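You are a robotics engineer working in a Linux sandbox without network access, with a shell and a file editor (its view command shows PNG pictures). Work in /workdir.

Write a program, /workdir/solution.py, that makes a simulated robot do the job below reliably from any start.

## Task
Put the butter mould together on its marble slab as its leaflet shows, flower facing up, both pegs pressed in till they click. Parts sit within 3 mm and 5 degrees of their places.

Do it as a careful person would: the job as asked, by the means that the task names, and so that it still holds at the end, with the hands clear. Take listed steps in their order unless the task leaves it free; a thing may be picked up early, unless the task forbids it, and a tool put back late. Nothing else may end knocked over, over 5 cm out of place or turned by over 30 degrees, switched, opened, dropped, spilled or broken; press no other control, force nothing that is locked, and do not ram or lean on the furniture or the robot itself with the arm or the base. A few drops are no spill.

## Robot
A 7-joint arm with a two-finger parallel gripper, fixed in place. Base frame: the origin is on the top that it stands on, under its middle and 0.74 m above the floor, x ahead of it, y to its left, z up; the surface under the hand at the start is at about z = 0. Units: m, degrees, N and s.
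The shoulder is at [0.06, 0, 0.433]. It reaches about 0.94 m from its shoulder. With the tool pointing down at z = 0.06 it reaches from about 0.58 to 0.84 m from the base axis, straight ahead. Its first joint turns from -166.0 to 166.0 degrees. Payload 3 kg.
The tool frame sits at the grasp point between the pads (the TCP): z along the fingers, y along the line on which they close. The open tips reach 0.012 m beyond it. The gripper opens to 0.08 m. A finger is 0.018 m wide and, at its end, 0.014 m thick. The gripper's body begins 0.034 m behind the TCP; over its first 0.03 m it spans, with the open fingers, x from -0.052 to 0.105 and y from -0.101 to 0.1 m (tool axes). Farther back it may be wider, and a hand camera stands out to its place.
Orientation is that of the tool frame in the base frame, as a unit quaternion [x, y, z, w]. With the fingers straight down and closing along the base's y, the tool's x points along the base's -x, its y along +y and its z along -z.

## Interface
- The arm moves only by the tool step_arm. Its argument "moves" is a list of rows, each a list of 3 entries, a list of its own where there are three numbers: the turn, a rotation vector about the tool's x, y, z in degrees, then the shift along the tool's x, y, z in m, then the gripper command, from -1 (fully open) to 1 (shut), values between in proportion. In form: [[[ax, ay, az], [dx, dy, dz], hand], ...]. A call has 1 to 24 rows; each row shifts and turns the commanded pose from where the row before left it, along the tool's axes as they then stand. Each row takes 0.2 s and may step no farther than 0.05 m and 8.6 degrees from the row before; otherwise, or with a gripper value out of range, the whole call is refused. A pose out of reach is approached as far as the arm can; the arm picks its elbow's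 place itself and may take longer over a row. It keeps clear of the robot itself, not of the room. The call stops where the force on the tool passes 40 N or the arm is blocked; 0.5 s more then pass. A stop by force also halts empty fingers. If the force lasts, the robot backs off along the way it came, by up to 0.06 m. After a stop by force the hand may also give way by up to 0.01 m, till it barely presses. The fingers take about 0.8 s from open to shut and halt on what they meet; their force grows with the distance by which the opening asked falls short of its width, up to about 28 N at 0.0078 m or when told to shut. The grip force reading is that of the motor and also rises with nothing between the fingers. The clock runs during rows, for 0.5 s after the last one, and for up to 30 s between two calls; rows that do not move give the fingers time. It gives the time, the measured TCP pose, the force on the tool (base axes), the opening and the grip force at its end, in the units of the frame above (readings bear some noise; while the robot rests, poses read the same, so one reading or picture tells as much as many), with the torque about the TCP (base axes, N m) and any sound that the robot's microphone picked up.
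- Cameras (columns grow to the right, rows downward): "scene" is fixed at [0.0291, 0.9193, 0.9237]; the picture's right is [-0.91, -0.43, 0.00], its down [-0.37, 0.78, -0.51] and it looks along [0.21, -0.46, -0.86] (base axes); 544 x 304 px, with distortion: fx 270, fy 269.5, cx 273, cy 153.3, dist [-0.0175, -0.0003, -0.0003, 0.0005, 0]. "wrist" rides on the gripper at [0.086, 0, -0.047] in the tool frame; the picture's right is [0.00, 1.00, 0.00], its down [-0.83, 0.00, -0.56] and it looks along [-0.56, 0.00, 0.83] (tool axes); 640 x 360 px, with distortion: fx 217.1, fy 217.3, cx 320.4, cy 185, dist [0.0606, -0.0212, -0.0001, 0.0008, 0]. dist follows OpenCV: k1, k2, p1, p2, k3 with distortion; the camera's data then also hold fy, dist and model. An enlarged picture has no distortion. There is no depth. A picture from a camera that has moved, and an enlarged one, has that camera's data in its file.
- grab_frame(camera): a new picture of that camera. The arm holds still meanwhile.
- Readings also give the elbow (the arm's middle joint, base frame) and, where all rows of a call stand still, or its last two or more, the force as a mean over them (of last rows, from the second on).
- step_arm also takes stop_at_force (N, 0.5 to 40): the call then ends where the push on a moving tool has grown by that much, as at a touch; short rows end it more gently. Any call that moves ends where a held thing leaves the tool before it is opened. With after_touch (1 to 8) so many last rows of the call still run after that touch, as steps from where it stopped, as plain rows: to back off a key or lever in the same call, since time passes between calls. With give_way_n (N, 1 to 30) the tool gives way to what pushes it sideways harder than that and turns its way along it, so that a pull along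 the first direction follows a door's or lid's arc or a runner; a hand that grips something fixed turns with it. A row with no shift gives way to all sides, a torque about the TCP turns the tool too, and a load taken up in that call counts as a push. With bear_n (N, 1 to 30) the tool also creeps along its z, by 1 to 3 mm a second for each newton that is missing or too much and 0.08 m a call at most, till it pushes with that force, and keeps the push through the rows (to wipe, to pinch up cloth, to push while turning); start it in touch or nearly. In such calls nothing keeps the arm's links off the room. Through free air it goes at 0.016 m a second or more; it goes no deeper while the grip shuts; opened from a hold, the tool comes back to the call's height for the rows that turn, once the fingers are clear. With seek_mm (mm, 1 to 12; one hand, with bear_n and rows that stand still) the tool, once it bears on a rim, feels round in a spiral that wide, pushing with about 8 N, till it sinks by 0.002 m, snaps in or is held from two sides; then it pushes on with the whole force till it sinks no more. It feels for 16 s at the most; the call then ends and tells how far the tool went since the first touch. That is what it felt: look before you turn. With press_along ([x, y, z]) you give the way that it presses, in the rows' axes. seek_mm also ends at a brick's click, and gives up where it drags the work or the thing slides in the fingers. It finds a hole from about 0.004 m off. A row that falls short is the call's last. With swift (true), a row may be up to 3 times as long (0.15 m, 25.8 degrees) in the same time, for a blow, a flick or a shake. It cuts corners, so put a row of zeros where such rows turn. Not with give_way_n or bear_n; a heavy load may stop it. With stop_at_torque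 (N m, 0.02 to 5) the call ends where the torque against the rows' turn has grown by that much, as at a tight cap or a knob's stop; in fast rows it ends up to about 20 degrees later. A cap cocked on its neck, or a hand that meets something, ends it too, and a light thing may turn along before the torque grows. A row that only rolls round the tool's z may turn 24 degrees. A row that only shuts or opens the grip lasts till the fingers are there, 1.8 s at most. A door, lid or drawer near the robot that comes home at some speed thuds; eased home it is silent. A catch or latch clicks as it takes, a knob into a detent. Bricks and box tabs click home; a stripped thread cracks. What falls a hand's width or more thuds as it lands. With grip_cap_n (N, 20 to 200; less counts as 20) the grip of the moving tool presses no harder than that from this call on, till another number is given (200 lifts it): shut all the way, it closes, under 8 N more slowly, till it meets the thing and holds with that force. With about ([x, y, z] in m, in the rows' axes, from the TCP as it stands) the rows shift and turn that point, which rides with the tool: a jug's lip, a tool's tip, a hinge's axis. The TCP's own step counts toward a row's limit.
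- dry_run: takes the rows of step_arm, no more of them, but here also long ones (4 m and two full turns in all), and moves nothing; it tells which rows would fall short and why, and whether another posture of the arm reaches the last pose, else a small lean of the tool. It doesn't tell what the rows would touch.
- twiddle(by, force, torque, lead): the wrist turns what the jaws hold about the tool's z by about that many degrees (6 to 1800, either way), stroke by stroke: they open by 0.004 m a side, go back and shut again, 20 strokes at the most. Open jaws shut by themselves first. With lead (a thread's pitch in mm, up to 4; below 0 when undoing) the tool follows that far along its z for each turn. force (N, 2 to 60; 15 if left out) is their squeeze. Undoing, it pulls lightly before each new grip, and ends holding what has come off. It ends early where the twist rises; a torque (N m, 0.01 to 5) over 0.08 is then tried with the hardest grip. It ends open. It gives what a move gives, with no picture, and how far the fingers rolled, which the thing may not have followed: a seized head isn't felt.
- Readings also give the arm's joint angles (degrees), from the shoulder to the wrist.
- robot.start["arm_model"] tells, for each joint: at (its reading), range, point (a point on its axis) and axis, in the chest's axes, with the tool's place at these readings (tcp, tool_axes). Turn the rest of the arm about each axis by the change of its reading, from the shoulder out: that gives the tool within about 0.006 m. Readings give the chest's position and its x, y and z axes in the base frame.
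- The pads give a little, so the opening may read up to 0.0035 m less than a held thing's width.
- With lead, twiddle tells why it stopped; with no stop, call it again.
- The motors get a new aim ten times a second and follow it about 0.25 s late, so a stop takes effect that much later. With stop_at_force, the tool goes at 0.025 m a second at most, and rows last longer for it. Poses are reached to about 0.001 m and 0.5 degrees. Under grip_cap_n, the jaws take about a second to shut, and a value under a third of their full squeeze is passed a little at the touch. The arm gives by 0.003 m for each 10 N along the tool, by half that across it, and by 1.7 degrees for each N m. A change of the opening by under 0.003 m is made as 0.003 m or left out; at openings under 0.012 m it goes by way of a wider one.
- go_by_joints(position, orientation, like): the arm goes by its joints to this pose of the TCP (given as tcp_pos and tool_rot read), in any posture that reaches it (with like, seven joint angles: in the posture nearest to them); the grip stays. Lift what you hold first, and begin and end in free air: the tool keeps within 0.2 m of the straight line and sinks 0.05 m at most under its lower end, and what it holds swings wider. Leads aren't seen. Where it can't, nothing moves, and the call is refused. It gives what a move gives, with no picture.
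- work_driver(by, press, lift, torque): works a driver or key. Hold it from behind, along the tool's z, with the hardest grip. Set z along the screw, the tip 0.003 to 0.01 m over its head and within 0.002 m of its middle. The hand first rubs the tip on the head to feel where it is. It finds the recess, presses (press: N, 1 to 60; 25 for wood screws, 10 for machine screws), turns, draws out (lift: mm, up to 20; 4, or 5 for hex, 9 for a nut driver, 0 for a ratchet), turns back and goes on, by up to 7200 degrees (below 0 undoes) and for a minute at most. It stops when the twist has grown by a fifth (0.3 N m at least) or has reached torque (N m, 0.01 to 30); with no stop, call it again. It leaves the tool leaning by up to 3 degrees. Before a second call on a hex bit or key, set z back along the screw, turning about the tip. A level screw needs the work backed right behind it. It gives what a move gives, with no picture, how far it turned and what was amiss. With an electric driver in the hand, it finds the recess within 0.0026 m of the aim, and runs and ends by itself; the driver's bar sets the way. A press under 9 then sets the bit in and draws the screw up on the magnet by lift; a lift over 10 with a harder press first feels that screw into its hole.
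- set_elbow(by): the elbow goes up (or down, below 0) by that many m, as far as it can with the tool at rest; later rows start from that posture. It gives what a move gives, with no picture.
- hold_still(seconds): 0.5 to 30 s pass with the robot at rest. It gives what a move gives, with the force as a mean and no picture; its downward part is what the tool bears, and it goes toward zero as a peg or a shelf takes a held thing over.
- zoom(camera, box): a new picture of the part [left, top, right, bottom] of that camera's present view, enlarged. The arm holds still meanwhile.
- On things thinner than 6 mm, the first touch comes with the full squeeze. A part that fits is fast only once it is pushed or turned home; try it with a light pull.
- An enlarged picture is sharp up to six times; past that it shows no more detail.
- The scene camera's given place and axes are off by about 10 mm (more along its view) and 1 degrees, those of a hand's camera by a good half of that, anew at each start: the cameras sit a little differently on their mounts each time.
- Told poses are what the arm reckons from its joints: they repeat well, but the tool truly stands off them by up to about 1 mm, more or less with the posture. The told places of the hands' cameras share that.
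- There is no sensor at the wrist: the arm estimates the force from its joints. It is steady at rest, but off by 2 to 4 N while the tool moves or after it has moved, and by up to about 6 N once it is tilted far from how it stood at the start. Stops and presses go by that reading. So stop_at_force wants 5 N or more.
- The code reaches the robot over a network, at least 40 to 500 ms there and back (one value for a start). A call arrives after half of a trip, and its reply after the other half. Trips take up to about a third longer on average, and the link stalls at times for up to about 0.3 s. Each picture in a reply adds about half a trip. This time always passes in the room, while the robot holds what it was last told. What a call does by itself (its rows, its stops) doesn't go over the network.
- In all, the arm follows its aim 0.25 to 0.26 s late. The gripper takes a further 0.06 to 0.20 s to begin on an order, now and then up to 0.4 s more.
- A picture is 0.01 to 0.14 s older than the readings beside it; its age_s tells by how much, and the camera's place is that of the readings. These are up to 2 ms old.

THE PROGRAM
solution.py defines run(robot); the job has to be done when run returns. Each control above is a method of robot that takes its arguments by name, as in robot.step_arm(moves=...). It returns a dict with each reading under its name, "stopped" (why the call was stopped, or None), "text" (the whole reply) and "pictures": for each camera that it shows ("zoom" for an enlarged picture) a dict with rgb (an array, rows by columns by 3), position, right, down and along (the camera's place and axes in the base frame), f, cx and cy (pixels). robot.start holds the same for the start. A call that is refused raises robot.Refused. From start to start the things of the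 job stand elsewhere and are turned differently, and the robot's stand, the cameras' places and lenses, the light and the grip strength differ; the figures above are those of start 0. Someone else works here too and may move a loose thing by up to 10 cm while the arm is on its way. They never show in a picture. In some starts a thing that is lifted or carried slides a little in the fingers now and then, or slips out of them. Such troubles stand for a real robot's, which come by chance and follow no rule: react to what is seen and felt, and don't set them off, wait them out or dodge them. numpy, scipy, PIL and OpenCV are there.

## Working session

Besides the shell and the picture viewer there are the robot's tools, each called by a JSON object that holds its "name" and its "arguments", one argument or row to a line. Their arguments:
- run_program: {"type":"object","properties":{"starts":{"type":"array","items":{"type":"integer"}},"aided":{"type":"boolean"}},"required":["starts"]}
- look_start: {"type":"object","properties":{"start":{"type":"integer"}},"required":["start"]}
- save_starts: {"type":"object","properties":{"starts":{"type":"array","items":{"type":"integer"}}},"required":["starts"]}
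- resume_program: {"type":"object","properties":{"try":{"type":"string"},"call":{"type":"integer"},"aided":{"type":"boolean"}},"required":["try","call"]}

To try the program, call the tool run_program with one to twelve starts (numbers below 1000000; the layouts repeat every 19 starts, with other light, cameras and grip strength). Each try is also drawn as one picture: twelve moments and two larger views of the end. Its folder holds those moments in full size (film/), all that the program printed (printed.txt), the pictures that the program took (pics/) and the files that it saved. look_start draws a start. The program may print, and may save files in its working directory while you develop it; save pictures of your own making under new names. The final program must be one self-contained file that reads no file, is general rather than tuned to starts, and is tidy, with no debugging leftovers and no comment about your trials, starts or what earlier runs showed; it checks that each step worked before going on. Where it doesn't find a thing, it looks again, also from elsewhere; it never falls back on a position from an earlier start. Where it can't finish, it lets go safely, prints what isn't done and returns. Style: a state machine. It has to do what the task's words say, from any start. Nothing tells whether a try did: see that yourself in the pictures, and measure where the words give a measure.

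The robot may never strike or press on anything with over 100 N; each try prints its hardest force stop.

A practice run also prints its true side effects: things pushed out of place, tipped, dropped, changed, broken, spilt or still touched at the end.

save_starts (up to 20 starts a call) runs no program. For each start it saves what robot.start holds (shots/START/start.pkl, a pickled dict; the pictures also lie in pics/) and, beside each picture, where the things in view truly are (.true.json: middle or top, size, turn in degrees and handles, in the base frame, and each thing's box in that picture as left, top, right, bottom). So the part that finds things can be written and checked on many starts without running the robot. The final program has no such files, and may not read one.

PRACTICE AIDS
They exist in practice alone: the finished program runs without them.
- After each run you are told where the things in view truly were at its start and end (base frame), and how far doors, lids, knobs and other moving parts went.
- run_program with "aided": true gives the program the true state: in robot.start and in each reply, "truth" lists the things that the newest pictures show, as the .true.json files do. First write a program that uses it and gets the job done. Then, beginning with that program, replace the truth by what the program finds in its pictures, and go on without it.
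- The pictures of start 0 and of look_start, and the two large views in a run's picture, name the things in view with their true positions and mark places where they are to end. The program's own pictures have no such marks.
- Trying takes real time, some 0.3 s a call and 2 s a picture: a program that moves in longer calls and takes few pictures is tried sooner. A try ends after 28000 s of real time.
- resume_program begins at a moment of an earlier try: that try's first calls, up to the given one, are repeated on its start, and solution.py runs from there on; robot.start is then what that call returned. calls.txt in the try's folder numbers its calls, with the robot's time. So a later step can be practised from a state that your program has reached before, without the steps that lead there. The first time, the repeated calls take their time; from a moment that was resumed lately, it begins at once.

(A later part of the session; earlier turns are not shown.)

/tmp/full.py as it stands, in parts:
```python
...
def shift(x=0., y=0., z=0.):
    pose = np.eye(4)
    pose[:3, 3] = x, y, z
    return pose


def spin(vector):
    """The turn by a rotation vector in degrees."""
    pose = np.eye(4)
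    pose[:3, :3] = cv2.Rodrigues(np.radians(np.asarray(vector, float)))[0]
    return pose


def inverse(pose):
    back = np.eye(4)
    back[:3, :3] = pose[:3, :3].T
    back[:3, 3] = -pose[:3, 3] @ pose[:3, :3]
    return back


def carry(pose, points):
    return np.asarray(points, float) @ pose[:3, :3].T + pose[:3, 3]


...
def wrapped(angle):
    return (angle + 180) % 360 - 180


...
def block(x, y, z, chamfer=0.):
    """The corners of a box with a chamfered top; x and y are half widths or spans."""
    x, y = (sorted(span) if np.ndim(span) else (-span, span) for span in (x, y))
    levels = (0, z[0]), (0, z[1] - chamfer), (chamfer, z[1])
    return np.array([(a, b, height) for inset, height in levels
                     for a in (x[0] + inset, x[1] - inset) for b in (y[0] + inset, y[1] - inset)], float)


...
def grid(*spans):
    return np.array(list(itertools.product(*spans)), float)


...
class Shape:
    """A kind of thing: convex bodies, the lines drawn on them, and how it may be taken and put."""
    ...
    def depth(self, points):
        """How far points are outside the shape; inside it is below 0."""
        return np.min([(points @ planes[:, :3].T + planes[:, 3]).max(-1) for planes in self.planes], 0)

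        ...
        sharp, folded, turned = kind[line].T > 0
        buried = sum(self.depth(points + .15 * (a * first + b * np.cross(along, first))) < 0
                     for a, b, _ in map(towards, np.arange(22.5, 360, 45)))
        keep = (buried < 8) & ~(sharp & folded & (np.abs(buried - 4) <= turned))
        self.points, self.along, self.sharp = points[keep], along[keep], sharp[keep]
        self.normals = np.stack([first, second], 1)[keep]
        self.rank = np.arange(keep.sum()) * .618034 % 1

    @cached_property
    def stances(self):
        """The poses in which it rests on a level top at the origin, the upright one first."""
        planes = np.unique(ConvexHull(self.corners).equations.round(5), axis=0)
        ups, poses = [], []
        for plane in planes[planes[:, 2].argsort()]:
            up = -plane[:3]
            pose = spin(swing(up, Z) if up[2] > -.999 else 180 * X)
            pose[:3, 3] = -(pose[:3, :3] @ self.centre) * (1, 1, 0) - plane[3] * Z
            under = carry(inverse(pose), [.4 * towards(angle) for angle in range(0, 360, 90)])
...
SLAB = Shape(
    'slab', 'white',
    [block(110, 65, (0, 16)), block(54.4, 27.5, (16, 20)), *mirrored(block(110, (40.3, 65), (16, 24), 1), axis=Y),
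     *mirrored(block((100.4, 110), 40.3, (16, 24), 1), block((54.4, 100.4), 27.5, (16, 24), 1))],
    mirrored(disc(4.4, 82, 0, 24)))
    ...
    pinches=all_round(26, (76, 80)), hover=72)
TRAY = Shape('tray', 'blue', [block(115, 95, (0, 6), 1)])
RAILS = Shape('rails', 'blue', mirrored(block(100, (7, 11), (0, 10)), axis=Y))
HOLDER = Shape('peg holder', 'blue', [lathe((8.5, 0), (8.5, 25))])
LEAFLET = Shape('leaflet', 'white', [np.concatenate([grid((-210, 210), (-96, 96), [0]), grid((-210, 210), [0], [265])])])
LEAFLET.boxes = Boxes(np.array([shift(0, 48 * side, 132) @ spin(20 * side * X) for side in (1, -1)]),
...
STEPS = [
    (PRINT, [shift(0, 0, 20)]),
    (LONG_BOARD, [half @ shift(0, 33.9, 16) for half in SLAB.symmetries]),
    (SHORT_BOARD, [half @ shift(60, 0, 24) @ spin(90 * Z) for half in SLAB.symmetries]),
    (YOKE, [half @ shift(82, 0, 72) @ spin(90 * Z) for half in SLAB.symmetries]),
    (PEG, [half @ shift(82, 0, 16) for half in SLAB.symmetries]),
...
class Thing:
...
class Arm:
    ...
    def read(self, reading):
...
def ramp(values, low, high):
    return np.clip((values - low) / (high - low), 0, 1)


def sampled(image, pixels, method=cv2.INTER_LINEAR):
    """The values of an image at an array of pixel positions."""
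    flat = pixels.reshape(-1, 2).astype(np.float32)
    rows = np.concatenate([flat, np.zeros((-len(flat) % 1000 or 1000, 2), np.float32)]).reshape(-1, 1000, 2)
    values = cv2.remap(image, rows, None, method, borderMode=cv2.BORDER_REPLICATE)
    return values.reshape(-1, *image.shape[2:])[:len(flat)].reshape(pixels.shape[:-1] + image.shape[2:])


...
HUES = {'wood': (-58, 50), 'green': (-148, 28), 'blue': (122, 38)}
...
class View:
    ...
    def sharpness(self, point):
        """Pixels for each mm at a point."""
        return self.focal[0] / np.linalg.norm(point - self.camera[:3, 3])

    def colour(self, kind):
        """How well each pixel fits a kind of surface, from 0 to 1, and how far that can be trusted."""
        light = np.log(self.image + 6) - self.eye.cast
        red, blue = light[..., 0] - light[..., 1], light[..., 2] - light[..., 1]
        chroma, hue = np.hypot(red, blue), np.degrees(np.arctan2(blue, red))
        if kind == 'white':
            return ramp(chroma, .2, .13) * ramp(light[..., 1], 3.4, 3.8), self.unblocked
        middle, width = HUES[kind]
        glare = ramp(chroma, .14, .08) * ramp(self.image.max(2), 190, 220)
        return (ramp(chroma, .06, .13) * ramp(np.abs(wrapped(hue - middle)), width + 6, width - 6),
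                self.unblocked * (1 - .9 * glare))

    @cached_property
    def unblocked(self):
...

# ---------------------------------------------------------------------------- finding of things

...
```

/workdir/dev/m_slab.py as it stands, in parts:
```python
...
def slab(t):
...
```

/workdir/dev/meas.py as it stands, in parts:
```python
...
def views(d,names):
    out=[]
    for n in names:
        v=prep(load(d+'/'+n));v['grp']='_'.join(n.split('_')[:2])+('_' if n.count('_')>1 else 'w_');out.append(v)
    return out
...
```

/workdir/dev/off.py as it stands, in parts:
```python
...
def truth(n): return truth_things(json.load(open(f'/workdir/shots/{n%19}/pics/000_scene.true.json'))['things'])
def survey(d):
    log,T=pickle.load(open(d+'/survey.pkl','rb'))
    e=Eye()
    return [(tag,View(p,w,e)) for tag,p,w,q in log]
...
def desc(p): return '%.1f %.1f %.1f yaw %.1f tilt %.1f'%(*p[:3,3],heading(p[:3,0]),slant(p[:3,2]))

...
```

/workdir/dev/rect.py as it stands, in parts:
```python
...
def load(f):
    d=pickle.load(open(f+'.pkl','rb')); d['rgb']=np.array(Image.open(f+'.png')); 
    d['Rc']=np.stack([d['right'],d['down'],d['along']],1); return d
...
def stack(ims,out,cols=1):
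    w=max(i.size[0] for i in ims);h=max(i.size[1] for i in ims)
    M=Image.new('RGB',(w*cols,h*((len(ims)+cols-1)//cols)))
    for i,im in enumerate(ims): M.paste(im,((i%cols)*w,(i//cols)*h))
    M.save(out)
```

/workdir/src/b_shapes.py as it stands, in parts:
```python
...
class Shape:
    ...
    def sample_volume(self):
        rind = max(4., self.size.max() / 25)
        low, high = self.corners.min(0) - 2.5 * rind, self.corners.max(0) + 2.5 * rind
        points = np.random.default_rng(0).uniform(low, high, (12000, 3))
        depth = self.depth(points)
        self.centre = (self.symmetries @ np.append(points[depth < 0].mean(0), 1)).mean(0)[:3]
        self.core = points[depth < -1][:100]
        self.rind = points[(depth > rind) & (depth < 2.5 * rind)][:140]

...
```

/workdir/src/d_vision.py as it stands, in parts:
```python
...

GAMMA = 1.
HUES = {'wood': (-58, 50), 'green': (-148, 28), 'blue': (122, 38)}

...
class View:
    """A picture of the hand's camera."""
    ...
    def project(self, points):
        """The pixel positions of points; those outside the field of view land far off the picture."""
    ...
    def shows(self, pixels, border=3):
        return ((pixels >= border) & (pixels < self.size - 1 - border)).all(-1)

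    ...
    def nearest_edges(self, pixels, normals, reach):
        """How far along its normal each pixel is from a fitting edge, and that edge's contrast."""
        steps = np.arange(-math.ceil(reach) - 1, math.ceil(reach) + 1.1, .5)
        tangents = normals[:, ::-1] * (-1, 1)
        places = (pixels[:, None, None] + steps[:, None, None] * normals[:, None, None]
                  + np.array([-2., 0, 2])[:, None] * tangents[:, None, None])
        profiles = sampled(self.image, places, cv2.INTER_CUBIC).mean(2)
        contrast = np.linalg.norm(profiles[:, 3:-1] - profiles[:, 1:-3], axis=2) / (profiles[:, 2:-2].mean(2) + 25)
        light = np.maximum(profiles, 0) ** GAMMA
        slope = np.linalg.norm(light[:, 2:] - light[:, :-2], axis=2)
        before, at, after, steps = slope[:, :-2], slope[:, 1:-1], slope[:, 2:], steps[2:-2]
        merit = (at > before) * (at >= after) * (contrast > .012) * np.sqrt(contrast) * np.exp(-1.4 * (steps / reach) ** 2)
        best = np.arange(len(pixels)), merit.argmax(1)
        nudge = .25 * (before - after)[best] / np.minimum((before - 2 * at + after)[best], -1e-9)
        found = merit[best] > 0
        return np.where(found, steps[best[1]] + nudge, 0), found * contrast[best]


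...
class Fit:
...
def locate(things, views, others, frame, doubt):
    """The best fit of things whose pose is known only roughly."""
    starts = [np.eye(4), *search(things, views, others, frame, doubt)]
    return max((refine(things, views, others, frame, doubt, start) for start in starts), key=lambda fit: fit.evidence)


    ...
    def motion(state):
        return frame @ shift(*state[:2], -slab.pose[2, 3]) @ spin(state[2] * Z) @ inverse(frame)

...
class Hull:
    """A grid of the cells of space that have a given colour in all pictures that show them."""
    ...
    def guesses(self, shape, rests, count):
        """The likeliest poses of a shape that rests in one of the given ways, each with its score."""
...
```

```bash
cd /workdir; python - <<'EOF'
import re
p='src/d_vision.py'; s=open(p).read()
s=s.replace("GAMMA = 1.\n","").replace("np.maximum(profiles, 0) ** GAMMA","np.maximum(profiles, 0) ** 1.5")
open(p,'w').write(s)
EOF
cd dev; cat > t10.py <<'EOF'
from off import *
M=pickle.load(open('/tmp/mounts.pkl','rb'))
oldc=View.colour
def colour(self,kind):
    f,t=oldc(self,kind)
    if kind in('blue','white'): t=t*(1-.9*oldc(self,'wood')[0]*(1-f))
    return f,t
View.colour=colour
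for d,n in (('019_start0',0),('018_start3',3),('019_start4',4),('019_start7',7),('019_start14',14)):
    S=survey('../runs/'+d);T=truth(n);V=[v for tag,v in S if tag=='sweep']; V[0].eye.mount=M[d]
    A=[v for _,v in S]
    for shape,cell,top in ((LEAFLET,16,320),(TRAY,6,8)):
        t0=time.time()
        H=Hull(A,shape.colour,(-200,-700,3),(900,1000,top),cell)
        g=H.guesses(shape,shape.stances[:1],6)
        print(n,round(time.time()-t0,1),[desc(t.pose) for t in T if t.shape is shape])
        for s,p in g:
            th=Thing(shape,p)
            vs=[v for v in A if v.shows(v.project(th.centre),-60)]
            f=locate([th],vs,[],shift(*th.centre),np.array([14,14,1,.2,.2,5]))
            print('   %.2f'%s,desc(p),'->',desc(f.motion@p),round(f.support,2),round(f.evidence),len(vs),round(time.time()-t0,1))
EOF
python t10.py
```

```text
0 0.7 ['542.0 503.0 0.0 yaw -93.0 tilt 0.0']
   0.49 536.0 388.0 0.0 yaw 66.0 tilt 0.0 -> 536.9 394.4 0.2 yaw 68.5 tilt 0.1 0.34 -98 8 4.5
   0.48 536.0 500.0 0.0 yaw 90.0 tilt 0.0 -> 543.4 502.8 2.4 yaw 86.9 tilt 0.1 0.74 230 7 5.7
   0.47 520.0 388.0 0.0 yaw 66.0 tilt 0.0 -> 508.3 396.0 -0.4 yaw 60.2 tilt 0.1 0.32 -124 8 6.0
   0.47 552.0 372.0 0.0 yaw 66.0 tilt 0.0 -> 544.0 373.5 0.2 yaw 67.4 tilt 0.2 0.37 -65 7 6.4
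   0.47 536.0 372.0 0.0 yaw 54.0 tilt 0.0 -> 519.8 383.7 0.5 yaw 52.2 tilt 0.1 0.31 -130 8 6.8
   0.47 536.0 404.0 0.0 yaw 54.0 tilt 0.0 -> 537.0 422.4 -0.5 yaw 58.2 tilt 0.1 0.33 -109 8 7.2
0 1.0 ['310.0 225.0 0.0 yaw -90.0 tilt 0.0']
   0.50 304.0 734.0 0.0 yaw 72.0 tilt 0.0 -> 296.6 750.5 2.1 yaw 83.1 tilt 0.1 0.73 575 11 3.3
   0.50 310.0 752.0 0.0 yaw 78.0 tilt 0.0 -> 296.7 750.6 2.1 yaw 83.0 tilt 0.1 0.73 526 10 3.8
   0.46 292.0 188.0 0.0 yaw 0.0 tilt 0.0 -> 290.6 188.6 0.6 yaw -0.1 tilt 0.2 0.39 -110 9 5.2
   0.45 316.0 728.0 0.0 yaw 168.0 tilt 0.0 -> 313.7 728.4 1.8 yaw 173.1 tilt 0.1 0.54 194 11 5.8
   0.45 346.0 218.0 0.0 yaw 96.0 tilt 0.0 -> 310.5 224.8 1.4 yaw 89.9 tilt 0.2 0.78 748 10 6.4
   0.44 286.0 752.0 0.0 yaw 90.0 tilt 0.0 -> 296.6 750.6 2.1 yaw 83.1 tilt 0.1 0.74 578 11 7.0
3 0.7 ['490.0 -269.0 0.0 yaw -138.0 tilt 0.0']
   0.76 520.0 -316.0 0.0 yaw 36.0 tilt 0.0 -> 498.6 -279.0 -0.2 yaw 41.9 tilt 0.1 0.57 131 9 4.2
   0.73 520.0 -332.0 0.0 yaw 42.0 tilt 0.0 -> 525.7 -310.8 0.3 yaw 41.5 tilt 0.1 0.51 59 8 4.6
   0.73 536.0 -316.0 0.0 yaw 36.0 tilt 0.0 -> 526.1 -310.8 -0.3 yaw 41.2 tilt 0.0 0.5 49 9 5.0
   0.73 488.0 -268.0 0.0 yaw 42.0 tilt 0.0 -> 490.3 -269.4 2.8 yaw 41.5 tilt 0.1 0.64 210 9 5.4
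   0.72 536.0 -300.0 0.0 yaw 36.0 tilt 0.0 -> 498.6 -278.4 1.6 yaw 42.0 tilt 0.5 0.56 113 9 5.7
   0.72 520.0 -300.0 0.0 yaw 30.0 tilt 0.0 -> 490.1 -269.8 3.0 yaw 41.4 tilt 0.1 0.64 212 9 6.1
3 0.9 ['166.0 -272.0 0.0 yaw -135.0 tilt 0.0']
   0.50 550.0 86.0 0.0 yaw 36.0 tilt 0.0 -> 539.6 102.0 1.5 yaw 45.5 tilt 0.1 0.69 534 11 3.8
   0.46 538.0 98.0 0.0 yaw 42.0 tilt 0.0 -> 539.6 102.0 1.5 yaw 45.6 tilt 0.1 0.69 530 11 4.3
   0.45 532.0 86.0 0.0 yaw 24.0 tilt 0.0 -> 544.8 89.9 -0.6 yaw 24.6 tilt 0.1 0.4 -116 12 5.2
   0.44 520.0 86.0 0.0 yaw 114.0 tilt 0.0 -> 518.3 106.0 0.3 yaw 115.0 tilt 0.0 0.36 -209 12 5.8
   0.43 526.0 98.0 0.0 yaw 90.0 tilt 0.0 -> 528.3 110.4 0.3 yaw 87.8 tilt 0.1 0.37 -188 12 6.4
   0.43 556.0 92.0 0.0 yaw 54.0 tilt 0.0 -> 539.7 101.8 1.6 yaw 45.5 tilt 0.2 0.68 500 10 6.9
4 0.7 ['542.0 -225.0 0.0 yaw -136.0 tilt 0.0']
4 0.9 ['527.0 88.0 0.0 yaw -135.0 tilt 0.0']
   0.31 526.0 80.0 0.0 yaw 30.0 tilt 0.0 -> 525.9 87.5 1.7 yaw 44.7 tilt 0.1 0.68 643 13 6.1
   0.28 514.0 68.0 0.0 yaw 30.0 tilt 0.0 -> 523.9 89.1 -0.1 yaw 43.2 tilt 0.1 0.49 113 13 6.6
   0.27 538.0 92.0 0.0 yaw 24.0 tilt 0.0 -> 535.8 69.3 0.5 yaw 29.2 tilt 0.0 0.37 -208 13 7.2
   0.27 496.0 86.0 0.0 yaw 108.0 tilt 0.0 -> 504.4 93.1 0.4 yaw 114.5 tilt 0.1 0.34 -287 13 8.0
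   0.27 148.0 -286.0 0.0 yaw 150.0 tilt 0.0 -> 136.5 -260.3 0.9 yaw 137.7 tilt 0.1 0.49 76 10 10.0
   0.26 484.0 74.0 0.0 yaw 108.0 tilt 0.0 -> 483.9 74.2 0.3 yaw 107.9 tilt 0.1 0.29 -440 13 10.7
7 0.7 ['540.0 180.0 0.0 yaw -90.0 tilt 0.0']
   0.74 536.0 180.0 0.0 yaw 90.0 tilt 0.0 -> 540.3 178.4 2.0 yaw 89.9 tilt 0.2 0.69 290 10 4.9
   0.73 584.0 164.0 0.0 yaw 78.0 tilt 0.0 -> 564.4 176.7 0.0 yaw 83.1 tilt 0.0 0.36 -86 8 5.8
   0.72 584.0 196.0 0.0 yaw 84.0 tilt 0.0 -> 549.1 176.6 -1.1 yaw 88.0 tilt 0.2 0.37 -66 6 6.2
   0.71 568.0 196.0 0.0 yaw 78.0 tilt 0.0 -> 539.7 178.2 2.1 yaw 89.9 tilt 0.3 0.6 131 6 6.5
   0.71 536.0 164.0 0.0 yaw 90.0 tilt 0.0 -> 539.9 178.7 2.8 yaw 90.0 tilt 0.1 0.65 253 10 7.0
   0.71 584.0 180.0 0.0 yaw 78.0 tilt 0.0 -> 565.0 176.6 -0.1 yaw 82.7 tilt 0.2 0.38 -67 7 7.3
7 1.0 ['300.0 461.0 0.0 yaw -93.0 tilt 0.0']
   0.63 304.0 -70.0 0.0 yaw 90.0 tilt 0.0 -> 310.0 -76.2 1.3 yaw 89.9 tilt 0.1 0.7 574 13 3.6
   0.61 316.0 -88.0 0.0 yaw 96.0 tilt 0.0 -> 310.0 -76.2 1.3 yaw 89.9 tilt 0.1 0.7 571 13 4.2
   0.58 316.0 464.0 0.0 yaw 78.0 tilt 0.0 -> 300.4 459.7 1.9 yaw 86.7 tilt 0.1 0.69 484 9 6.0
   0.56 298.0 -88.0 0.0 yaw 84.0 tilt 0.0 -> 309.6 -76.1 1.7 yaw 90.0 tilt 0.1 0.7 573 13 6.6
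   0.53 304.0 446.0 0.0 yaw 72.0 tilt 0.0 -> 300.4 459.5 2.0 yaw 86.7 tilt 0.0 0.68 463 9 7.2
   0.53 304.0 -112.0 0.0 yaw 90.0 tilt 0.0 -> 309.7 -76.1 1.6 yaw 89.9 tilt 0.1 0.69 510 12 7.8
14 0.7 ['540.0 280.0 0.0 yaw -90.0 tilt 0.0']
   0.62 568.0 244.0 0.0 yaw 78.0 tilt 0.0 -> 539.2 271.7 0.9 yaw 90.0 tilt 0.0 0.48 28 6 3.1
   0.62 536.0 276.0 0.0 yaw 90.0 tilt 0.0 -> 538.8 279.1 2.3 yaw 89.9 tilt 0.1 0.6 130 6 3.6
   0.60 584.0 276.0 0.0 yaw 78.0 tilt 0.0 -> 562.6 278.7 -0.1 yaw 90.1 tilt 0.2 0.44 -2 6 3.9
   0.60 600.0 276.0 0.0 yaw 84.0 tilt 0.0 -> 592.2 278.9 1.4 yaw 89.5 tilt 0.2 0.46 9 6 4.2
   0.59 568.0 276.0 0.0 yaw 78.0 tilt 0.0 -> 539.0 279.1 2.1 yaw 89.9 tilt 0.0 0.61 136 6 4.5
   0.59 584.0 260.0 0.0 yaw 78.0 tilt 0.0 -> 550.4 278.9 1.0 yaw 89.9 tilt 0.1 0.45 3 6 4.8
14 0.8 ['308.0 536.0 0.0 yaw -95.0 tilt 0.0']
   0.49 322.0 -22.0 0.0 yaw 84.0 tilt 0.0 -> 302.9 9.8 -0.7 yaw 90.2 tilt 0.1 0.41 -77 12 4.0
   0.47 310.0 -22.0 0.0 yaw 60.0 tilt 0.0 -> 305.6 -16.8 0.3 yaw 67.8 tilt 0.0 0.35 -191 12 4.6
   0.45 310.0 -4.0 0.0 yaw 78.0 tilt 0.0 -> 311.5 26.7 0.9 yaw 91.3 tilt 0.1 0.43 -32 12 5.2
   0.44 316.0 32.0 0.0 yaw 102.0 tilt 0.0 -> 312.3 29.5 1.8 yaw 97.0 tilt 0.2 0.64 421 12 5.8
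   0.44 316.0 14.0 0.0 yaw 126.0 tilt 0.0 -> 316.1 14.2 0.1 yaw 126.1 tilt 0.0 0.36 -187 12 6.4
   0.44 346.0 20.0 0.0 yaw 120.0 tilt 0.0 -> 333.5 33.6 -1.3 yaw 116.1 tilt 0.1 0.38 -159 12 7.0
```

```bash
cd /workdir; python - <<'EOF'
p='src/b_shapes.py'; s=open(p).read()
s=s.replace("TRAY = Shape('tray', 'blue', [block(115, 95, (0, 6), 1)])","TRAY = Shape('tray', 'blue', [block(115, 95, (0, 8), 1)])")
s=s.replace("grid((-210, 210), (-96, 96), [0]), grid((-210, 210), [0], [265])","grid((-210, 210), (-96, 96), [0]), grid((-210, 210), [0], [268])")
open(p,'w').write(s)
p='src/d_vision.py'; s=open(p).read()
a=s.index("    def colour(self, kind):"); b=s.index("    @cached_property\n    def unblocked")
s=s[:a]+'''    def colour(self, kind):
        """How well each pixel fits a kind of surface, from 0 to 1, and how far that can be trusted."""
        light = np.log(self.image + 6) - self.eye.cast
        red, blue = light[..., 0] - light[..., 1], light[..., 2] - light[..., 1]
        chroma, hue = np.hypot(red, blue), np.degrees(np.arctan2(blue, red))
        fits = {name: ramp(chroma, .06, .13) * ramp(np.abs(wrapped(hue - middle)), width + 6, width - 6)
                for name, (middle, width) in HUES.items()}
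        fits['white'] = ramp(chroma, .22, .15) * ramp(light[..., 1], 3.4, 3.8)
        glare = ramp(chroma, .14, .08) * ramp(self.image.max(2), 190, 220)
        masked = np.maximum(glare, fits['wood'] * (kind in ('white', 'blue')))
        return fits[kind], self.unblocked * (1 - .9 * masked * (1 - fits[kind]))

'''+s[b:]
a=s.index("# ---------------------------------------------------------------------------- finding of things")
open(p,'w').write(s[:a].rstrip()+'\n')
EOF
cat > src/d_vision2.py <<'EOF'


# ---------------------------------------------------------------------------- finding of things

class Hull:
    """A grid of the cells of space that have a given colour in all pictures that show them."""

    def __init__(self, views, colour, low, high, cell):
        self.low, self.cell = np.array(low, float), cell
        self.points = np.stack(np.meshgrid(*(np.arange(a, b, cell) for a, b in zip(low, high)), indexing='ij'), -1)
        agreeing, self.seeing = np.zeros((2,) + self.points.shape[:3], np.float32)
        for view in views:
            pixels = view.project(self.points)
            fits, trust = view.colour(colour)
            weight = sampled(trust, pixels) * view.shows(pixels, 0)
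            agreeing += weight * sampled(cv2.dilate(fits, np.ones((3, 3))), pixels)
            self.seeing += weight
        self.share = agreeing / (self.seeing + 1e-3)
        self.filled = ramp(self.share, .55, .95) * ramp(self.seeing, .5, 1.5)

    def holds(self, thing):
        """The share of a thing that lies in filled cells."""
        cells = np.round((carry(thing.pose, thing.shape.core) - self.low) / self.cell).astype(int)
        return self.filled[tuple(np.clip(cells, 0, np.array(self.filled.shape) - 1).T)].mean()

    def remove(self, thing, margin=3.):
        near = np.linalg.norm(self.points - thing.centre, axis=-1) < np.linalg.norm(thing.shape.size) + margin
        near &= self.filled > 0
        self.filled[near] *= thing.shape.depth(carry(inverse(thing.pose), self.points[near])) > margin

    def guesses(self, shape, rests, count):
        """The likeliest poses of a shape that rests in one of the given ways."""
        margin = int(np.linalg.norm(shape.size) * .8 / self.cell) + 5
        filled = np.pad(self.filled, margin)
        strides = np.array(filled.strides) // filled.itemsize
        scores, poses = [], []
        for rest in rests:
            level = int(np.clip((carry(rest, shape.centre)[2] - self.low[2]) / self.cell, 0, self.filled.shape[2] - 1))
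            cells = np.argwhere(cv2.dilate(self.filled[..., level], np.ones((3, 3))) > .5)
            index = (np.column_stack([cells, np.zeros(len(cells), int)]) + margin) @ strides
            upright = abs(rest[2, 2]) > .99
            for yaw in range(0, 1 if upright and shape.round else 180 if upright else 360, 6):
                pose = spin(yaw * Z) @ rest
                inside, outside = (
                    filled.ravel()[index[:, None] + np.round((carry(pose, points) - self.low * Z) / self.cell).astype(int) @ strides].mean(1)
                    for points in (shape.core, shape.rind))
                score = inside ** 2 - .7 * outside
                for i in np.argsort(-score)[:60]:
                    scores.append(score[i])
                    poses.append(shift(*self.low[:2] + self.cell * cells[i]) @ pose)
        scores, poses, chosen = np.array(scores), np.array(poses), []
        while len(chosen) < count and scores.max(initial=0) > .1:
            chosen.append(poses[scores.argmax()])
            distance, angle = misfit(shape, poses, chosen[-1])
            scores[(distance < 2 * rough_doubt(shape)[0]) & (angle < 13)] = 0
        return chosen


def rough_doubt(shape):
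    """The doubt about the pose of a thing that has only been guessed."""
    return np.array([*[5 + shape.size.max() / 25] * 2, *((3, 2.5, 2.5) if shape.pinches else (1, .2, .2)), 5])


def misfit(shape, poses, other):
    """How far poses of a shape are from another, as a distance and an angle, allowing for its symmetry."""
    steps = inverse(other) @ poses
    distance = np.linalg.norm(steps[..., :3, :3] @ shape.centre + steps[..., :3, 3] - shape.centre, axis=-1)
    cosine = (np.einsum('...ij,kji->...k', steps[..., :3, :3], shape.symmetries[:, :3, :3]).max(-1) - 1) / 2
    return distance, np.degrees(np.arccos(np.clip(steps[..., 2, 2] if shape.round else cosine, -1, 1)))


def showing(views, thing, count=4):
    """The pictures that show a thing best."""
    points = carry(thing.pose, thing.shape.core)
    worth = np.array([view.shows(view.project(points)).mean() ** 2 * view.sharpness(thing.centre) for view in views])
    return [views[i] for i in np.argsort(-worth)[:count] if worth[i] >= .25 * worth.max()]


def examine(thing, views, others, doubt, fitter=locate):
    """A thing at the pose that fits the pictures best, and that fit."""
    fit = fitter([thing], showing(views, thing), others, shift(*thing.centre), doubt)
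    return Thing(thing.shape, fit.motion @ thing.pose), fit


def right_way_round(thing, views, others):
    """Of the ways in which a thing may fill the same box, the one that fits the pictures best."""
    middle = shift(0, 0, thing.shape.size[2] / 2)
    halves = [middle @ spin(180 * axis) @ inverse(middle) for axis in (X, Y, Z)]
    poses = [thing.pose] + [thing.pose @ half for half in halves if misfit(thing.shape, half, np.eye(4))[1] > 90]
    fits = [examine(Thing(thing.shape, pose), views, others, rough_doubt(thing.shape), refine) for pose in poses]
    return max(fits, key=lambda found: found[1].evidence + 6 * found[0].pose[2, 2])[0]


def recognise(wanted, hull, views, known, rests):
    """Things of the wanted shapes that a hull suggests and that the edges in the pictures bear out."""
    wanted, found = list(wanted), []
    while wanted:
        missing = len(wanted)
        fits = [examine(Thing(shape, pose), views, known + found, rough_doubt(shape))
                for shape in dict.fromkeys(wanted) for pose in hull.guesses(shape, rests(shape), 5 + 3 * wanted.count(shape))]
        for thing, fit in sorted(fits, key=lambda pair: -pair[1].evidence):
            if DEBUG: print('      ', thing.shape.name, DEBUG(thing.pose), '%.2f %.0f hold %.2f' % (fit.support, fit.evidence, hull.holds(thing)))
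            if thing.shape in wanted and fit.support > .55 and hull.holds(thing) > .6:
                wanted.remove(thing.shape)
                found.append(thing)
                hull.remove(thing)
        if len(wanted) == missing:
            break
    return found
DEBUG = None
EOF
cd dev; cat > t10.py <<'EOF'
from off import *
import full
M=pickle.load(open('/tmp/mounts.pkl','rb'))
def cast(slab,views):
    px=[]
    for v in views:
        u=v.project(carry(slab.pose,grid(np.linspace(-100,100,30),(-58,-50,50,58),[24])));c=sampled(v.image,u[v.shows(u)]);px.append(c[c.max(1)<240])
    l=np.log(np.concatenate(px)+6);return np.median(l-l[:,1:2],0).astype(np.float32)
def err(t,T):
    c=[misfit(t.shape,t.pose,u.pose) for u in T if u.shape is t.shape]
    return '%.1f/%.1f'%min(c) if c else '?'
for d,n in (('019_start0',0),('018_start3',3),('019_start4',4),('019_start7',7),('019_start14',14)):
    if len(sys.argv)>1:
        if int(sys.argv[1])!=n: continue
        full.DEBUG=desc
    S=survey('../runs/'+d);T=truth(n);V=[v for tag,v in S if tag=='sweep']; V[0].eye.mount=M[d]
    A=[v for _,v in S];known=[t for t in T if t.shape is SLAB]
    V[0].eye.cast=cast(known[0],A[6:10])
    up=lambda s:s.stances[:1]
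    for shapes,cell,top in (([LEAFLET],16,320),([TRAY]*2,6,8)):
        t0=time.time()
        H=Hull(A,shapes[0].colour,(-200,-700,4),(900,1000,top),cell)
        F=recognise(shapes,H,A,known,up);known+=F
        print(n,round(time.time()-t0,1),[(t.shape.name,err(t,T)) for t in F])
    wanted=[s for s,seats in STEPS for _ in seats]
    for tray in [t for t in known if t.shape is TRAY]:
        t0=time.time()
        vs=showing(A,tray,5)
        H=Hull(vs,'wood',tray.centre*(1,1,0)+(-230,-230,2),tray.centre*(1,1,0)+(230,230,135),4)
        F=recognise(wanted,H,A,known,lambda s:[shift(z=6)@s.stances[0]])
        known+=F
        for t in F: wanted.remove(t.shape)
        F=[right_way_round(t,A,[k for k in known if k is not t]) for t in F]
        print(n,round(time.time()-t0,1),[(t.shape.name,err(t,T)) for t in F])
EOF
python t10.py
```

```text
0 4.7 [('leaflet', '2.1/0.4')]
0 6.9 [('tray', '1.1/0.1'), ('tray', '526.2/6.8')]
0 13.2 [('flower print', '0.6/0.1'), ('plunger', '0.7/0.1'), ('yoke', '0.7/0.1'), ('yoke', '4.3/4.8'), ('short board', '394.1/2.6'), ('peg', '0.8/0.3'), ('peg', '0.9/0.8'), ('short board', '405.6/26.4')]
0 4.3 [('long board', '0.6/0.1'), ('long board', '1.4/1.7')]
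3 4.6 [('leaflet', '54.2/0.5')]
3 11.9 [('tray', '528.5/0.5')]
3 22.0 [('long board', '0.7/0.4'), ('long board', '0.9/2.1'), ('short board', '0.8/0.6'), ('short board', '1.5/2.0'), ('peg', '684.1/2.5'), ('peg', '630.1/3.0')]
4 5.5 [('leaflet', '51.6/0.3')]
4 11.0 [('tray', '0.8/0.2')]
4 20.6 [('long board', '1.1/1.3'), ('long board', '1.4/1.2'), ('short board', '0.9/0.0'), ('short board', '1.5/1.3')]
7 4.7 [('leaflet', '54.3/0.1')]
7 9.1 [('tray', '537.2/2.9'), ('tray', '1.3/0.3')]
7 26.0 [('flower print', '1.1/0.3'), ('plunger', '1.1/0.3'), ('yoke', '0.9/0.2'), ('yoke', '0.9/0.4'), ('short board', '423.9/2.3'), ('peg', '0.9/0.1'), ('peg', '0.9/0.2'), ('short board', '452.3/4.8')]
7 4.9 [('long board', '1.3/0.2'), ('long board', '1.7/0.2')]
14 5.0 []
14 11.0 [('tray', '506.9/12.0'), ('tray', '0.9/0.2')]
14 15.6 [('plunger', '0.8/0.4'), ('flower print', '0.6/0.8'), ('yoke', '0.8/1.0'), ('yoke', '1.4/1.1'), ('peg', '1.6/0.3'), ('peg', '1.1/0.5'), ('short board', '411.0/4.6'), ('short board', '430.1/5.5')]
14 4.7 [('long board', '1.0/0.2'), ('long board', '1.5/0.2')]
```

```bash
cd /workdir; ls src; cd dev; python t10.py 7 2>&1 | cut -c1-120 | head -120
```

```text
a_base.py
b_shapes.py
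c_arm.py
d_vision.py
d_vision2.py
e_route.py
       leaflet 594.5 178.6 -0.6 yaw 90.0 tilt 0.1 0.59 84 hold 0.98
       leaflet 539.0 178.7 0.4 yaw 90.0 tilt 0.2 0.53 55 hold 0.46
       leaflet 539.0 178.6 0.4 yaw 90.0 tilt 0.2 0.53 53 hold 0.46
       leaflet 539.0 178.7 0.4 yaw 90.0 tilt 0.2 0.52 52 hold 0.46
       leaflet 539.0 178.6 0.3 yaw 90.0 tilt 0.2 0.52 52 hold 0.46
       leaflet 539.0 178.7 0.4 yaw 90.0 tilt 0.2 0.52 51 hold 0.46
       leaflet 593.4 230.7 0.3 yaw 65.9 tilt 0.2 0.40 -33 hold 0.36
       leaflet 620.5 176.2 0.0 yaw 119.9 tilt 0.1 0.30 -93 hold 0.29
7 4.7 [('leaflet', '54.3/0.1')]
       tray 309.7 -76.1 0.1 yaw 89.9 tilt 0.2 0.69 279 hold 0.76
       tray 309.7 -76.1 0.1 yaw 89.9 tilt 0.2 0.69 279 hold 0.00
       tray 309.7 -76.0 -0.1 yaw 89.9 tilt 0.1 0.69 275 hold 0.00
       tray 309.7 -76.1 0.1 yaw 89.9 tilt 0.2 0.68 273 hold 0.00
       tray 300.4 459.8 0.1 yaw 86.8 tilt 0.0 0.66 257 hold 0.72
       tray 300.4 459.8 0.1 yaw 86.7 tilt 0.0 0.65 248 hold 0.00
       tray 321.8 -34.8 0.3 yaw 161.2 tilt 0.1 0.37 -90 hold 0.00
       tray 326.0 -68.2 0.6 yaw 70.4 tilt 0.0 0.36 -108 hold 0.00
       tray 320.6 -34.8 -0.4 yaw 162.0 tilt 0.0 0.34 -123 hold 0.00
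       tray 343.6 -60.4 0.7 yaw 112.2 tilt 0.0 0.32 -144 hold 0.00
       tray 279.1 -50.1 0.3 yaw 121.8 tilt 0.0 0.26 -192 hold 0.00
7 8.7 [('tray', '537.2/2.9'), ('tray', '1.3/0.3')]
       flower print 260.0 -23.9 8.6 yaw 90.0 tilt 0.3 0.78 238 hold 1.00
       plunger 398.9 -34.0 8.3 yaw 91.7 tilt 0.1 0.82 142 hold 1.00
       plunger 398.9 -34.0 8.3 yaw 91.8 tilt 0.1 0.83 142 hold 0.00
       plunger 259.9 -23.9 8.6 yaw 90.0 tilt 0.3 0.73 118 hold 0.10
       yoke 279.7 -170.8 7.9 yaw -0.1 tilt 0.2 0.86 102 hold 0.99
       yoke 279.8 -121.0 8.0 yaw -0.1 tilt 0.4 0.80 96 hold 0.99
       long board 456.2 66.5 8.0 yaw 90.3 tilt 2.0 0.52 77 hold 0.65
       short board 457.5 46.7 7.4 yaw 89.1 tilt 0.7 0.61 70 hold 0.92
       short board 455.2 44.7 7.8 yaw 89.6 tilt 1.9 0.61 68 hold 0.00
       flower print 258.0 -23.9 8.8 yaw 93.2 tilt 1.4 0.55 68 hold 0.00
       short board 455.5 28.0 8.5 yaw 92.4 tilt 2.5 0.60 64 hold 0.19
       flower print 471.4 43.1 2.1 yaw 90.3 tilt 1.2 0.52 61 hold 0.52
       short board 457.1 55.2 8.6 yaw 90.9 tilt 1.2 0.59 61 hold 0.15
       long board 450.8 50.9 2.4 yaw 91.2 tilt 4.4 0.51 54 hold 0.15
       yoke 277.4 -23.8 -4.4 yaw 90.0 tilt 1.7 0.70 54 hold 0.09
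       plunger 471.0 24.8 2.5 yaw 89.8 tilt 3.7 0.54 51 hold 0.70
       peg 369.9 -171.0 7.8 yaw 0.0 tilt 0.1 0.80 47 hold 0.92
       plunger 470.5 23.9 3.2 yaw 90.2 tilt 4.9 0.53 45 hold 0.69
       short board 461.8 40.8 7.3 yaw 75.5 tilt 3.3 0.55 45 hold 0.35
       peg 369.8 -120.6 7.9 yaw 0.2 tilt 0.3 0.74 41 hold 0.93
       short board 461.1 19.5 6.6 yaw 110.2 tilt 4.3 0.51 26 hold 0.33
       yoke 443.9 38.2 4.6 yaw 83.9 tilt 2.9 0.51 24 hold 0.21
       yoke 242.5 -26.2 2.5 yaw 90.0 tilt 0.5 0.53 22 hold 0.28
       short board 472.6 66.9 7.4 yaw 60.9 tilt 3.0 0.49 20 hold 0.50
       flower print 259.1 -24.5 7.6 yaw 83.1 tilt 1.4 0.47 18 hold 0.00
       peg 461.7 9.2 6.1 yaw 0.3 tilt 5.7 0.52 16 hold 0.44
       short board 468.1 8.9 7.8 yaw 115.6 tilt 1.3 0.47 12 hold 0.54
       plunger 257.3 -25.3 8.0 yaw 94.7 tilt 1.1 0.47 10 hold 0.10
       yoke 381.3 -35.6 -1.6 yaw 90.9 tilt 3.6 0.45 3 hold 0.13
       long board 459.1 56.8 5.5 yaw 98.6 tilt 2.7 0.45 3 hold 0.29
       flower print 398.9 -34.0 8.4 yaw 91.8 tilt 0.4 0.45 -0 hold 0.00
       peg 401.0 -33.9 0.6 yaw -0.2 tilt 0.4 0.42 -1 hold 0.02
       peg 419.6 -17.2 9.3 yaw 0.2 tilt 2.3 0.42 -2 hold 0.52
       plunger 398.6 -34.3 7.5 yaw 61.1 tilt 0.4 0.44 -3 hold 0.01
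       flower print 398.9 -34.0 8.4 yaw 91.8 tilt 0.5 0.44 -5 hold 0.00
       yoke 416.8 -32.2 0.8 yaw 91.8 tilt 2.5 0.40 -11 hold 0.16
       short board 472.3 -1.1 4.1 yaw 128.1 tilt 0.4 0.41 -12 hold 0.64
       yoke 260.4 -21.6 6.4 yaw 120.5 tilt 0.3 0.39 -13 hold 0.49
       long board 464.6 28.7 0.9 yaw 98.7 tilt 4.0 0.43 -14 hold 0.45
       plunger 398.5 -33.8 6.9 yaw 125.1 tilt 0.4 0.40 -15 hold 0.01
       yoke 231.7 -24.1 4.5 yaw 72.0 tilt 1.0 0.38 -17 hold 0.18
       flower print 476.7 18.6 2.5 yaw 99.5 tilt 2.1 0.42 -21 hold 0.72
       short board 386.9 -48.3 7.4 yaw 90.6 tilt 2.4 0.36 -21 hold 0.45
       long board 492.1 -15.4 7.4 yaw 114.4 tilt 0.7 0.41 -23 hold 0.39
       yoke 375.0 -32.6 8.4 yaw 81.2 tilt 1.1 0.34 -29 hold 0.51
       yoke 387.7 -35.0 6.9 yaw 106.9 tilt 1.1 0.31 -34 hold 0.47
       long board 440.4 -6.8 3.4 yaw 45.3 tilt 3.6 0.39 -45 hold 0.52
       short board 400.0 -32.1 7.8 yaw 45.5 tilt 1.5 0.27 -46 hold 0.46
       long board 458.8 -20.8 7.1 yaw 168.0 tilt 2.6 0.37 -52 hold 0.43
       long board 435.9 0.7 6.2 yaw 59.6 tilt 0.5 0.39 -54 hold 0.47
       long board 322.8 -121.3 4.7 yaw 0.8 tilt 2.2 0.38 -59 hold 0.16
       flower print 396.9 -36.9 6.6 yaw 83.5 tilt 1.0 0.31 -91 hold 0.00
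       long board 432.5 -27.9 6.0 yaw 48.1 tilt 1.3 0.33 -102 hold 0.53
       long board 409.3 -72.5 7.8 yaw 48.6 tilt 0.9 0.32 -118 hold 0.29
       long board 451.0 67.8 0.2 yaw 90.2 tilt 5.5 0.55 95 hold 0.27
       short board 484.4 62.7 3.9 yaw 89.9 tilt 2.5 0.63 61 hold 0.45
       long board 447.2 88.2 7.6 yaw 93.0 tilt 5.4 0.50 56 hold 0.23
       short board 457.6 18.4 7.9 yaw 91.2 tilt 1.5 0.61 55 hold 0.26
       short board 483.0 30.7 3.7 yaw 89.9 tilt 3.7 0.60 51 hold 0.72
       short board 469.4 45.6 1.4 yaw 90.3 tilt 0.6 0.58 37 hold 0.98
       short board 466.1 43.3 2.8 yaw 87.1 tilt 4.6 0.57 34 hold 0.76
       short board 476.2 20.0 4.9 yaw 91.3 tilt 2.7 0.54 28 hold 0.47
       short board 461.3 22.4 2.9 yaw 73.4 tilt 0.8 0.52 21 hold 0.61
       short board 475.4 18.2 5.2 yaw 89.9 tilt 2.7 0.51 20 hold 0.54
       long board 486.0 9.7 7.3 yaw 89.8 tilt 1.9 0.45 3 hold 0.26
       long board 465.6 48.5 8.0 yaw 98.3 tilt 2.3 0.45 2 hold 0.42
       long board 485.4 44.4 6.8 yaw 90.9 tilt 1.9 0.45 -1 hold 0.20
       long board 502.8 12.1 7.8 yaw 110.9 tilt 1.1 0.44 -6 hold 0.33
       long board 500.8 -17.7 5.7 yaw 108.2 tilt 0.4 0.42 -16 hold 0.35
       long board 450.7 25.1 6.6 yaw 58.4 tilt 1.5 0.42 -21 hold 0.32
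       long board 479.4 -22.0 6.3 yaw 174.3 tilt 0.3 0.37 -35 hold 0.52
       long board 478.7 67.3 6.0 yaw 111.8 tilt 4.1 0.40 -38 hold 0.33
       long board 456.4 -21.8 7.4 yaw 170.8 tilt 0.7 0.34 -62 hold 0.45
       long board 448.4 68.4 6.9 yaw 90.4 tilt 3.0 0.52 67 hold 0.23
       long board 449.9 57.4 3.4 yaw 91.9 tilt 4.5 0.49 42 hold 0.18
       long board 446.6 86.0 8.6 yaw 91.8 tilt 2.7 0.47 19 hold 0.20
       long board 461.4 66.4 5.9 yaw 97.1 tilt 0.6 0.45 1 hold 0.40
       long board 486.5 8.9 6.7 yaw 90.3 tilt 1.7 0.43 -13 hold 0.25
       long board 480.3 -26.0 8.9 yaw 173.8 tilt 2.7 0.38 -34 hold 0.49
       long board 479.8 69.8 5.7 yaw 71.8 tilt 0.4 0.40 -41 hold 0.46
       long board 456.1 -22.3 6.2 yaw 63.1 tilt 1.6 0.37 -56 hold 0.30
       long board 453.0 -20.2 5.7 yaw 172.5 tilt 2.4 0.34 -61 hold 0.43
       long board 437.1 -15.9 5.2 yaw 0.5 tilt 2.1 0.34 -72 hold 0.48
       long board 436.3 -25.7 5.9 yaw 48.0 tilt 0.6 0.31 -101 hold 0.50
7 25.4 [('flower print', '1.1/0.3'), ('plunger', '1.1/0.3'), ('yoke', '0.9/0.2'), ('yoke', '0.9/0.4'), ('short board', '
       long board 300.4 459.7 8.0 yaw 86.8 tilt 0.1 0.81 307 hold 1.00
       long board 300.5 459.7 8.0 yaw 86.8 tilt 0.1 0.79 304 hold 0.00
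       long board 300.4 459.7 8.0 yaw 86.8 tilt 0.1 0.80 299 hold 0.00
       long board 360.3 456.4 8.1 yaw 86.8 tilt 0.1 0.73 266 hold 1.00
       long board 360.5 456.4 8.0 yaw 86.8 tilt 0.2 0.75 258 hold 0.00
       long board 496.0 616.1 5.3 yaw 101.3 tilt 2.0 0.40 -20 hold 0.81
       long board 493.6 611.4 4.0 yaw 104.6 tilt 0.5 0.40 -20 hold 0.78
       long board 512.0 555.2 5.0 yaw 121.1 tilt 3.0 0.39 -24 hold 0.70
       long board 507.4 572.8 3.6 yaw 106.5 tilt 1.5 0.36 -42 hold 0.74
       long board 494.3 600.5 6.4 yaw 113.5 tilt 1.5 0.34 -55 hold 0.75
       long board 474.0 639.7 7.5 yaw 116.6 tilt 1.4 0.32 -73 hold 0.68
7 4.6 [('long board', '1.3/0.2'), ('long board', '1.7/0.2')]
```

```bash
cd /workdir; python - <<'EOF'
p='src/b_shapes.py'; s=open(p).read()
s=s.replace("self.rind = points[(depth > rind) & (depth < 2.5 * rind)][:140]","self.rind = points[(depth > rind) & (depth < 2.5 * rind)]")
open(p,'w').write(s)
p='src/d_vision2.py'; s=open(p).read()
s=s.replace('''            upright = abs(rest[2, 2]) > .99
''','''            upright = abs(rest[2, 2]) > .99
            heights = carry(rest, shape.rind)[:, 2]
            rind = shape.rind[(heights > 0) & (heights < self.points[..., 2].max() + self.cell)][:140]
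''')
s=s.replace("for points in (shape.core, shape.rind))","for points in (shape.core, rind))")
s=s.replace('''    """The pictures that show a thing best."""
''','''    """The pictures that show a part best; for a big thing, all of them."""
    if not thing.shape.pinches:
        return views
''')
s=s.replace("fit.support > .55 and hull.holds(thing) > .6","fit.support > .52 and hull.holds(thing) > (.6 if thing.shape.pinches else .3)")
open(p,'w').write(s)
p='dev/t10.py'; s=open(p).read()
s=s.replace("        F=recognise(wanted,H,A,known,lambda s:[shift(z=6)@s.stances[0]])","        for k in known:\n            if k.shape is not TRAY: H.remove(k,12)\n        F=recognise(wanted,H,A,known,lambda s:[shift(z=6)@s.stances[0]])")
s=s.replace("((LEAFLET],","((LEAFLET],").replace("6,8))","6,9))")
open(p,'w').write(s)
EOF
cd dev; python t10.py
```

```text
0 13.0 [('leaflet', '3.7/0.2')]
0 8.7 [('tray', '0.9/0.2'), ('tray', '526.1/7.0')]
0 17.1 [('flower print', '0.6/0.1'), ('plunger', '0.7/0.2'), ('yoke', '0.7/0.1'), ('yoke', '4.3/4.8'), ('peg', '0.8/0.2'), ('peg', '0.9/0.6')]
0 8.0 [('long board', '0.6/0.1'), ('long board', '0.7/0.1'), ('short board', '0.8/0.1'), ('short board', '0.8/0.1')]
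3 13.8 [('leaflet', '2.6/0.7')]
3 8.9 [('tray', '528.4/0.5'), ('tray', '69.0/0.5')]
3 16.7 [('long board', '0.7/0.4'), ('long board', '0.7/0.7'), ('short board', '0.8/0.6'), ('short board', '1.5/2.0'), ('yoke', '725.5/53.2'), ('peg', '705.7/3.4'), ('peg', '684.3/2.1')]
3 8.7 [('flower print', '0.8/0.1'), ('plunger', '0.6/0.2'), ('yoke', '0.6/1.1')]
4 14.0 [('leaflet', '3.8/0.4')]
4 9.5 [('tray', '502.5/2.9'), ('tray', '1.3/0.1')]
4 17.4 [('flower print', '0.6/0.8'), ('plunger', '1.9/0.2'), ('yoke', '1.5/0.9'), ('yoke', '1.1/0.8'), ('peg', '1.8/0.3'), ('peg', '1.6/0.4')]
4 8.7 [('long board', '1.1/1.2'), ('long board', '1.1/180.0'), ('short board', '0.9/0.0'), ('short board', '1.5/1.2')]
7 13.6 [('leaflet', '3.3/0.2')]
7 9.8 [('tray', '537.5/2.9'), ('tray', '1.6/0.3')]
7 16.0 [('flower print', '1.1/0.3'), ('plunger', '1.1/0.3'), ('yoke', '0.9/0.1'), ('yoke', '0.9/0.4'), ('peg', '0.9/0.1'), ('peg', '0.9/0.2')]
7 8.2 [('long board', '1.3/0.2'), ('long board', '1.6/0.2'), ('short board', '1.1/0.3'), ('short board', '1.0/0.3')]
14 13.6 [('leaflet', '3.4/0.4')]
14 9.6 [('tray', '506.8/12.0'), ('tray', '1.1/0.2')]
14 17.0 [('plunger', '0.8/0.4'), ('flower print', '0.6/0.8'), ('yoke', '0.8/1.0'), ('yoke', '1.4/1.1'), ('peg', '1.6/0.4'), ('peg', '1.1/0.5')]
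14 8.2 [('long board', '1.0/0.2'), ('long board', '1.9/4.6'), ('short board', '1.4/1.2'), ('short board', '0.4/2.0')]
```

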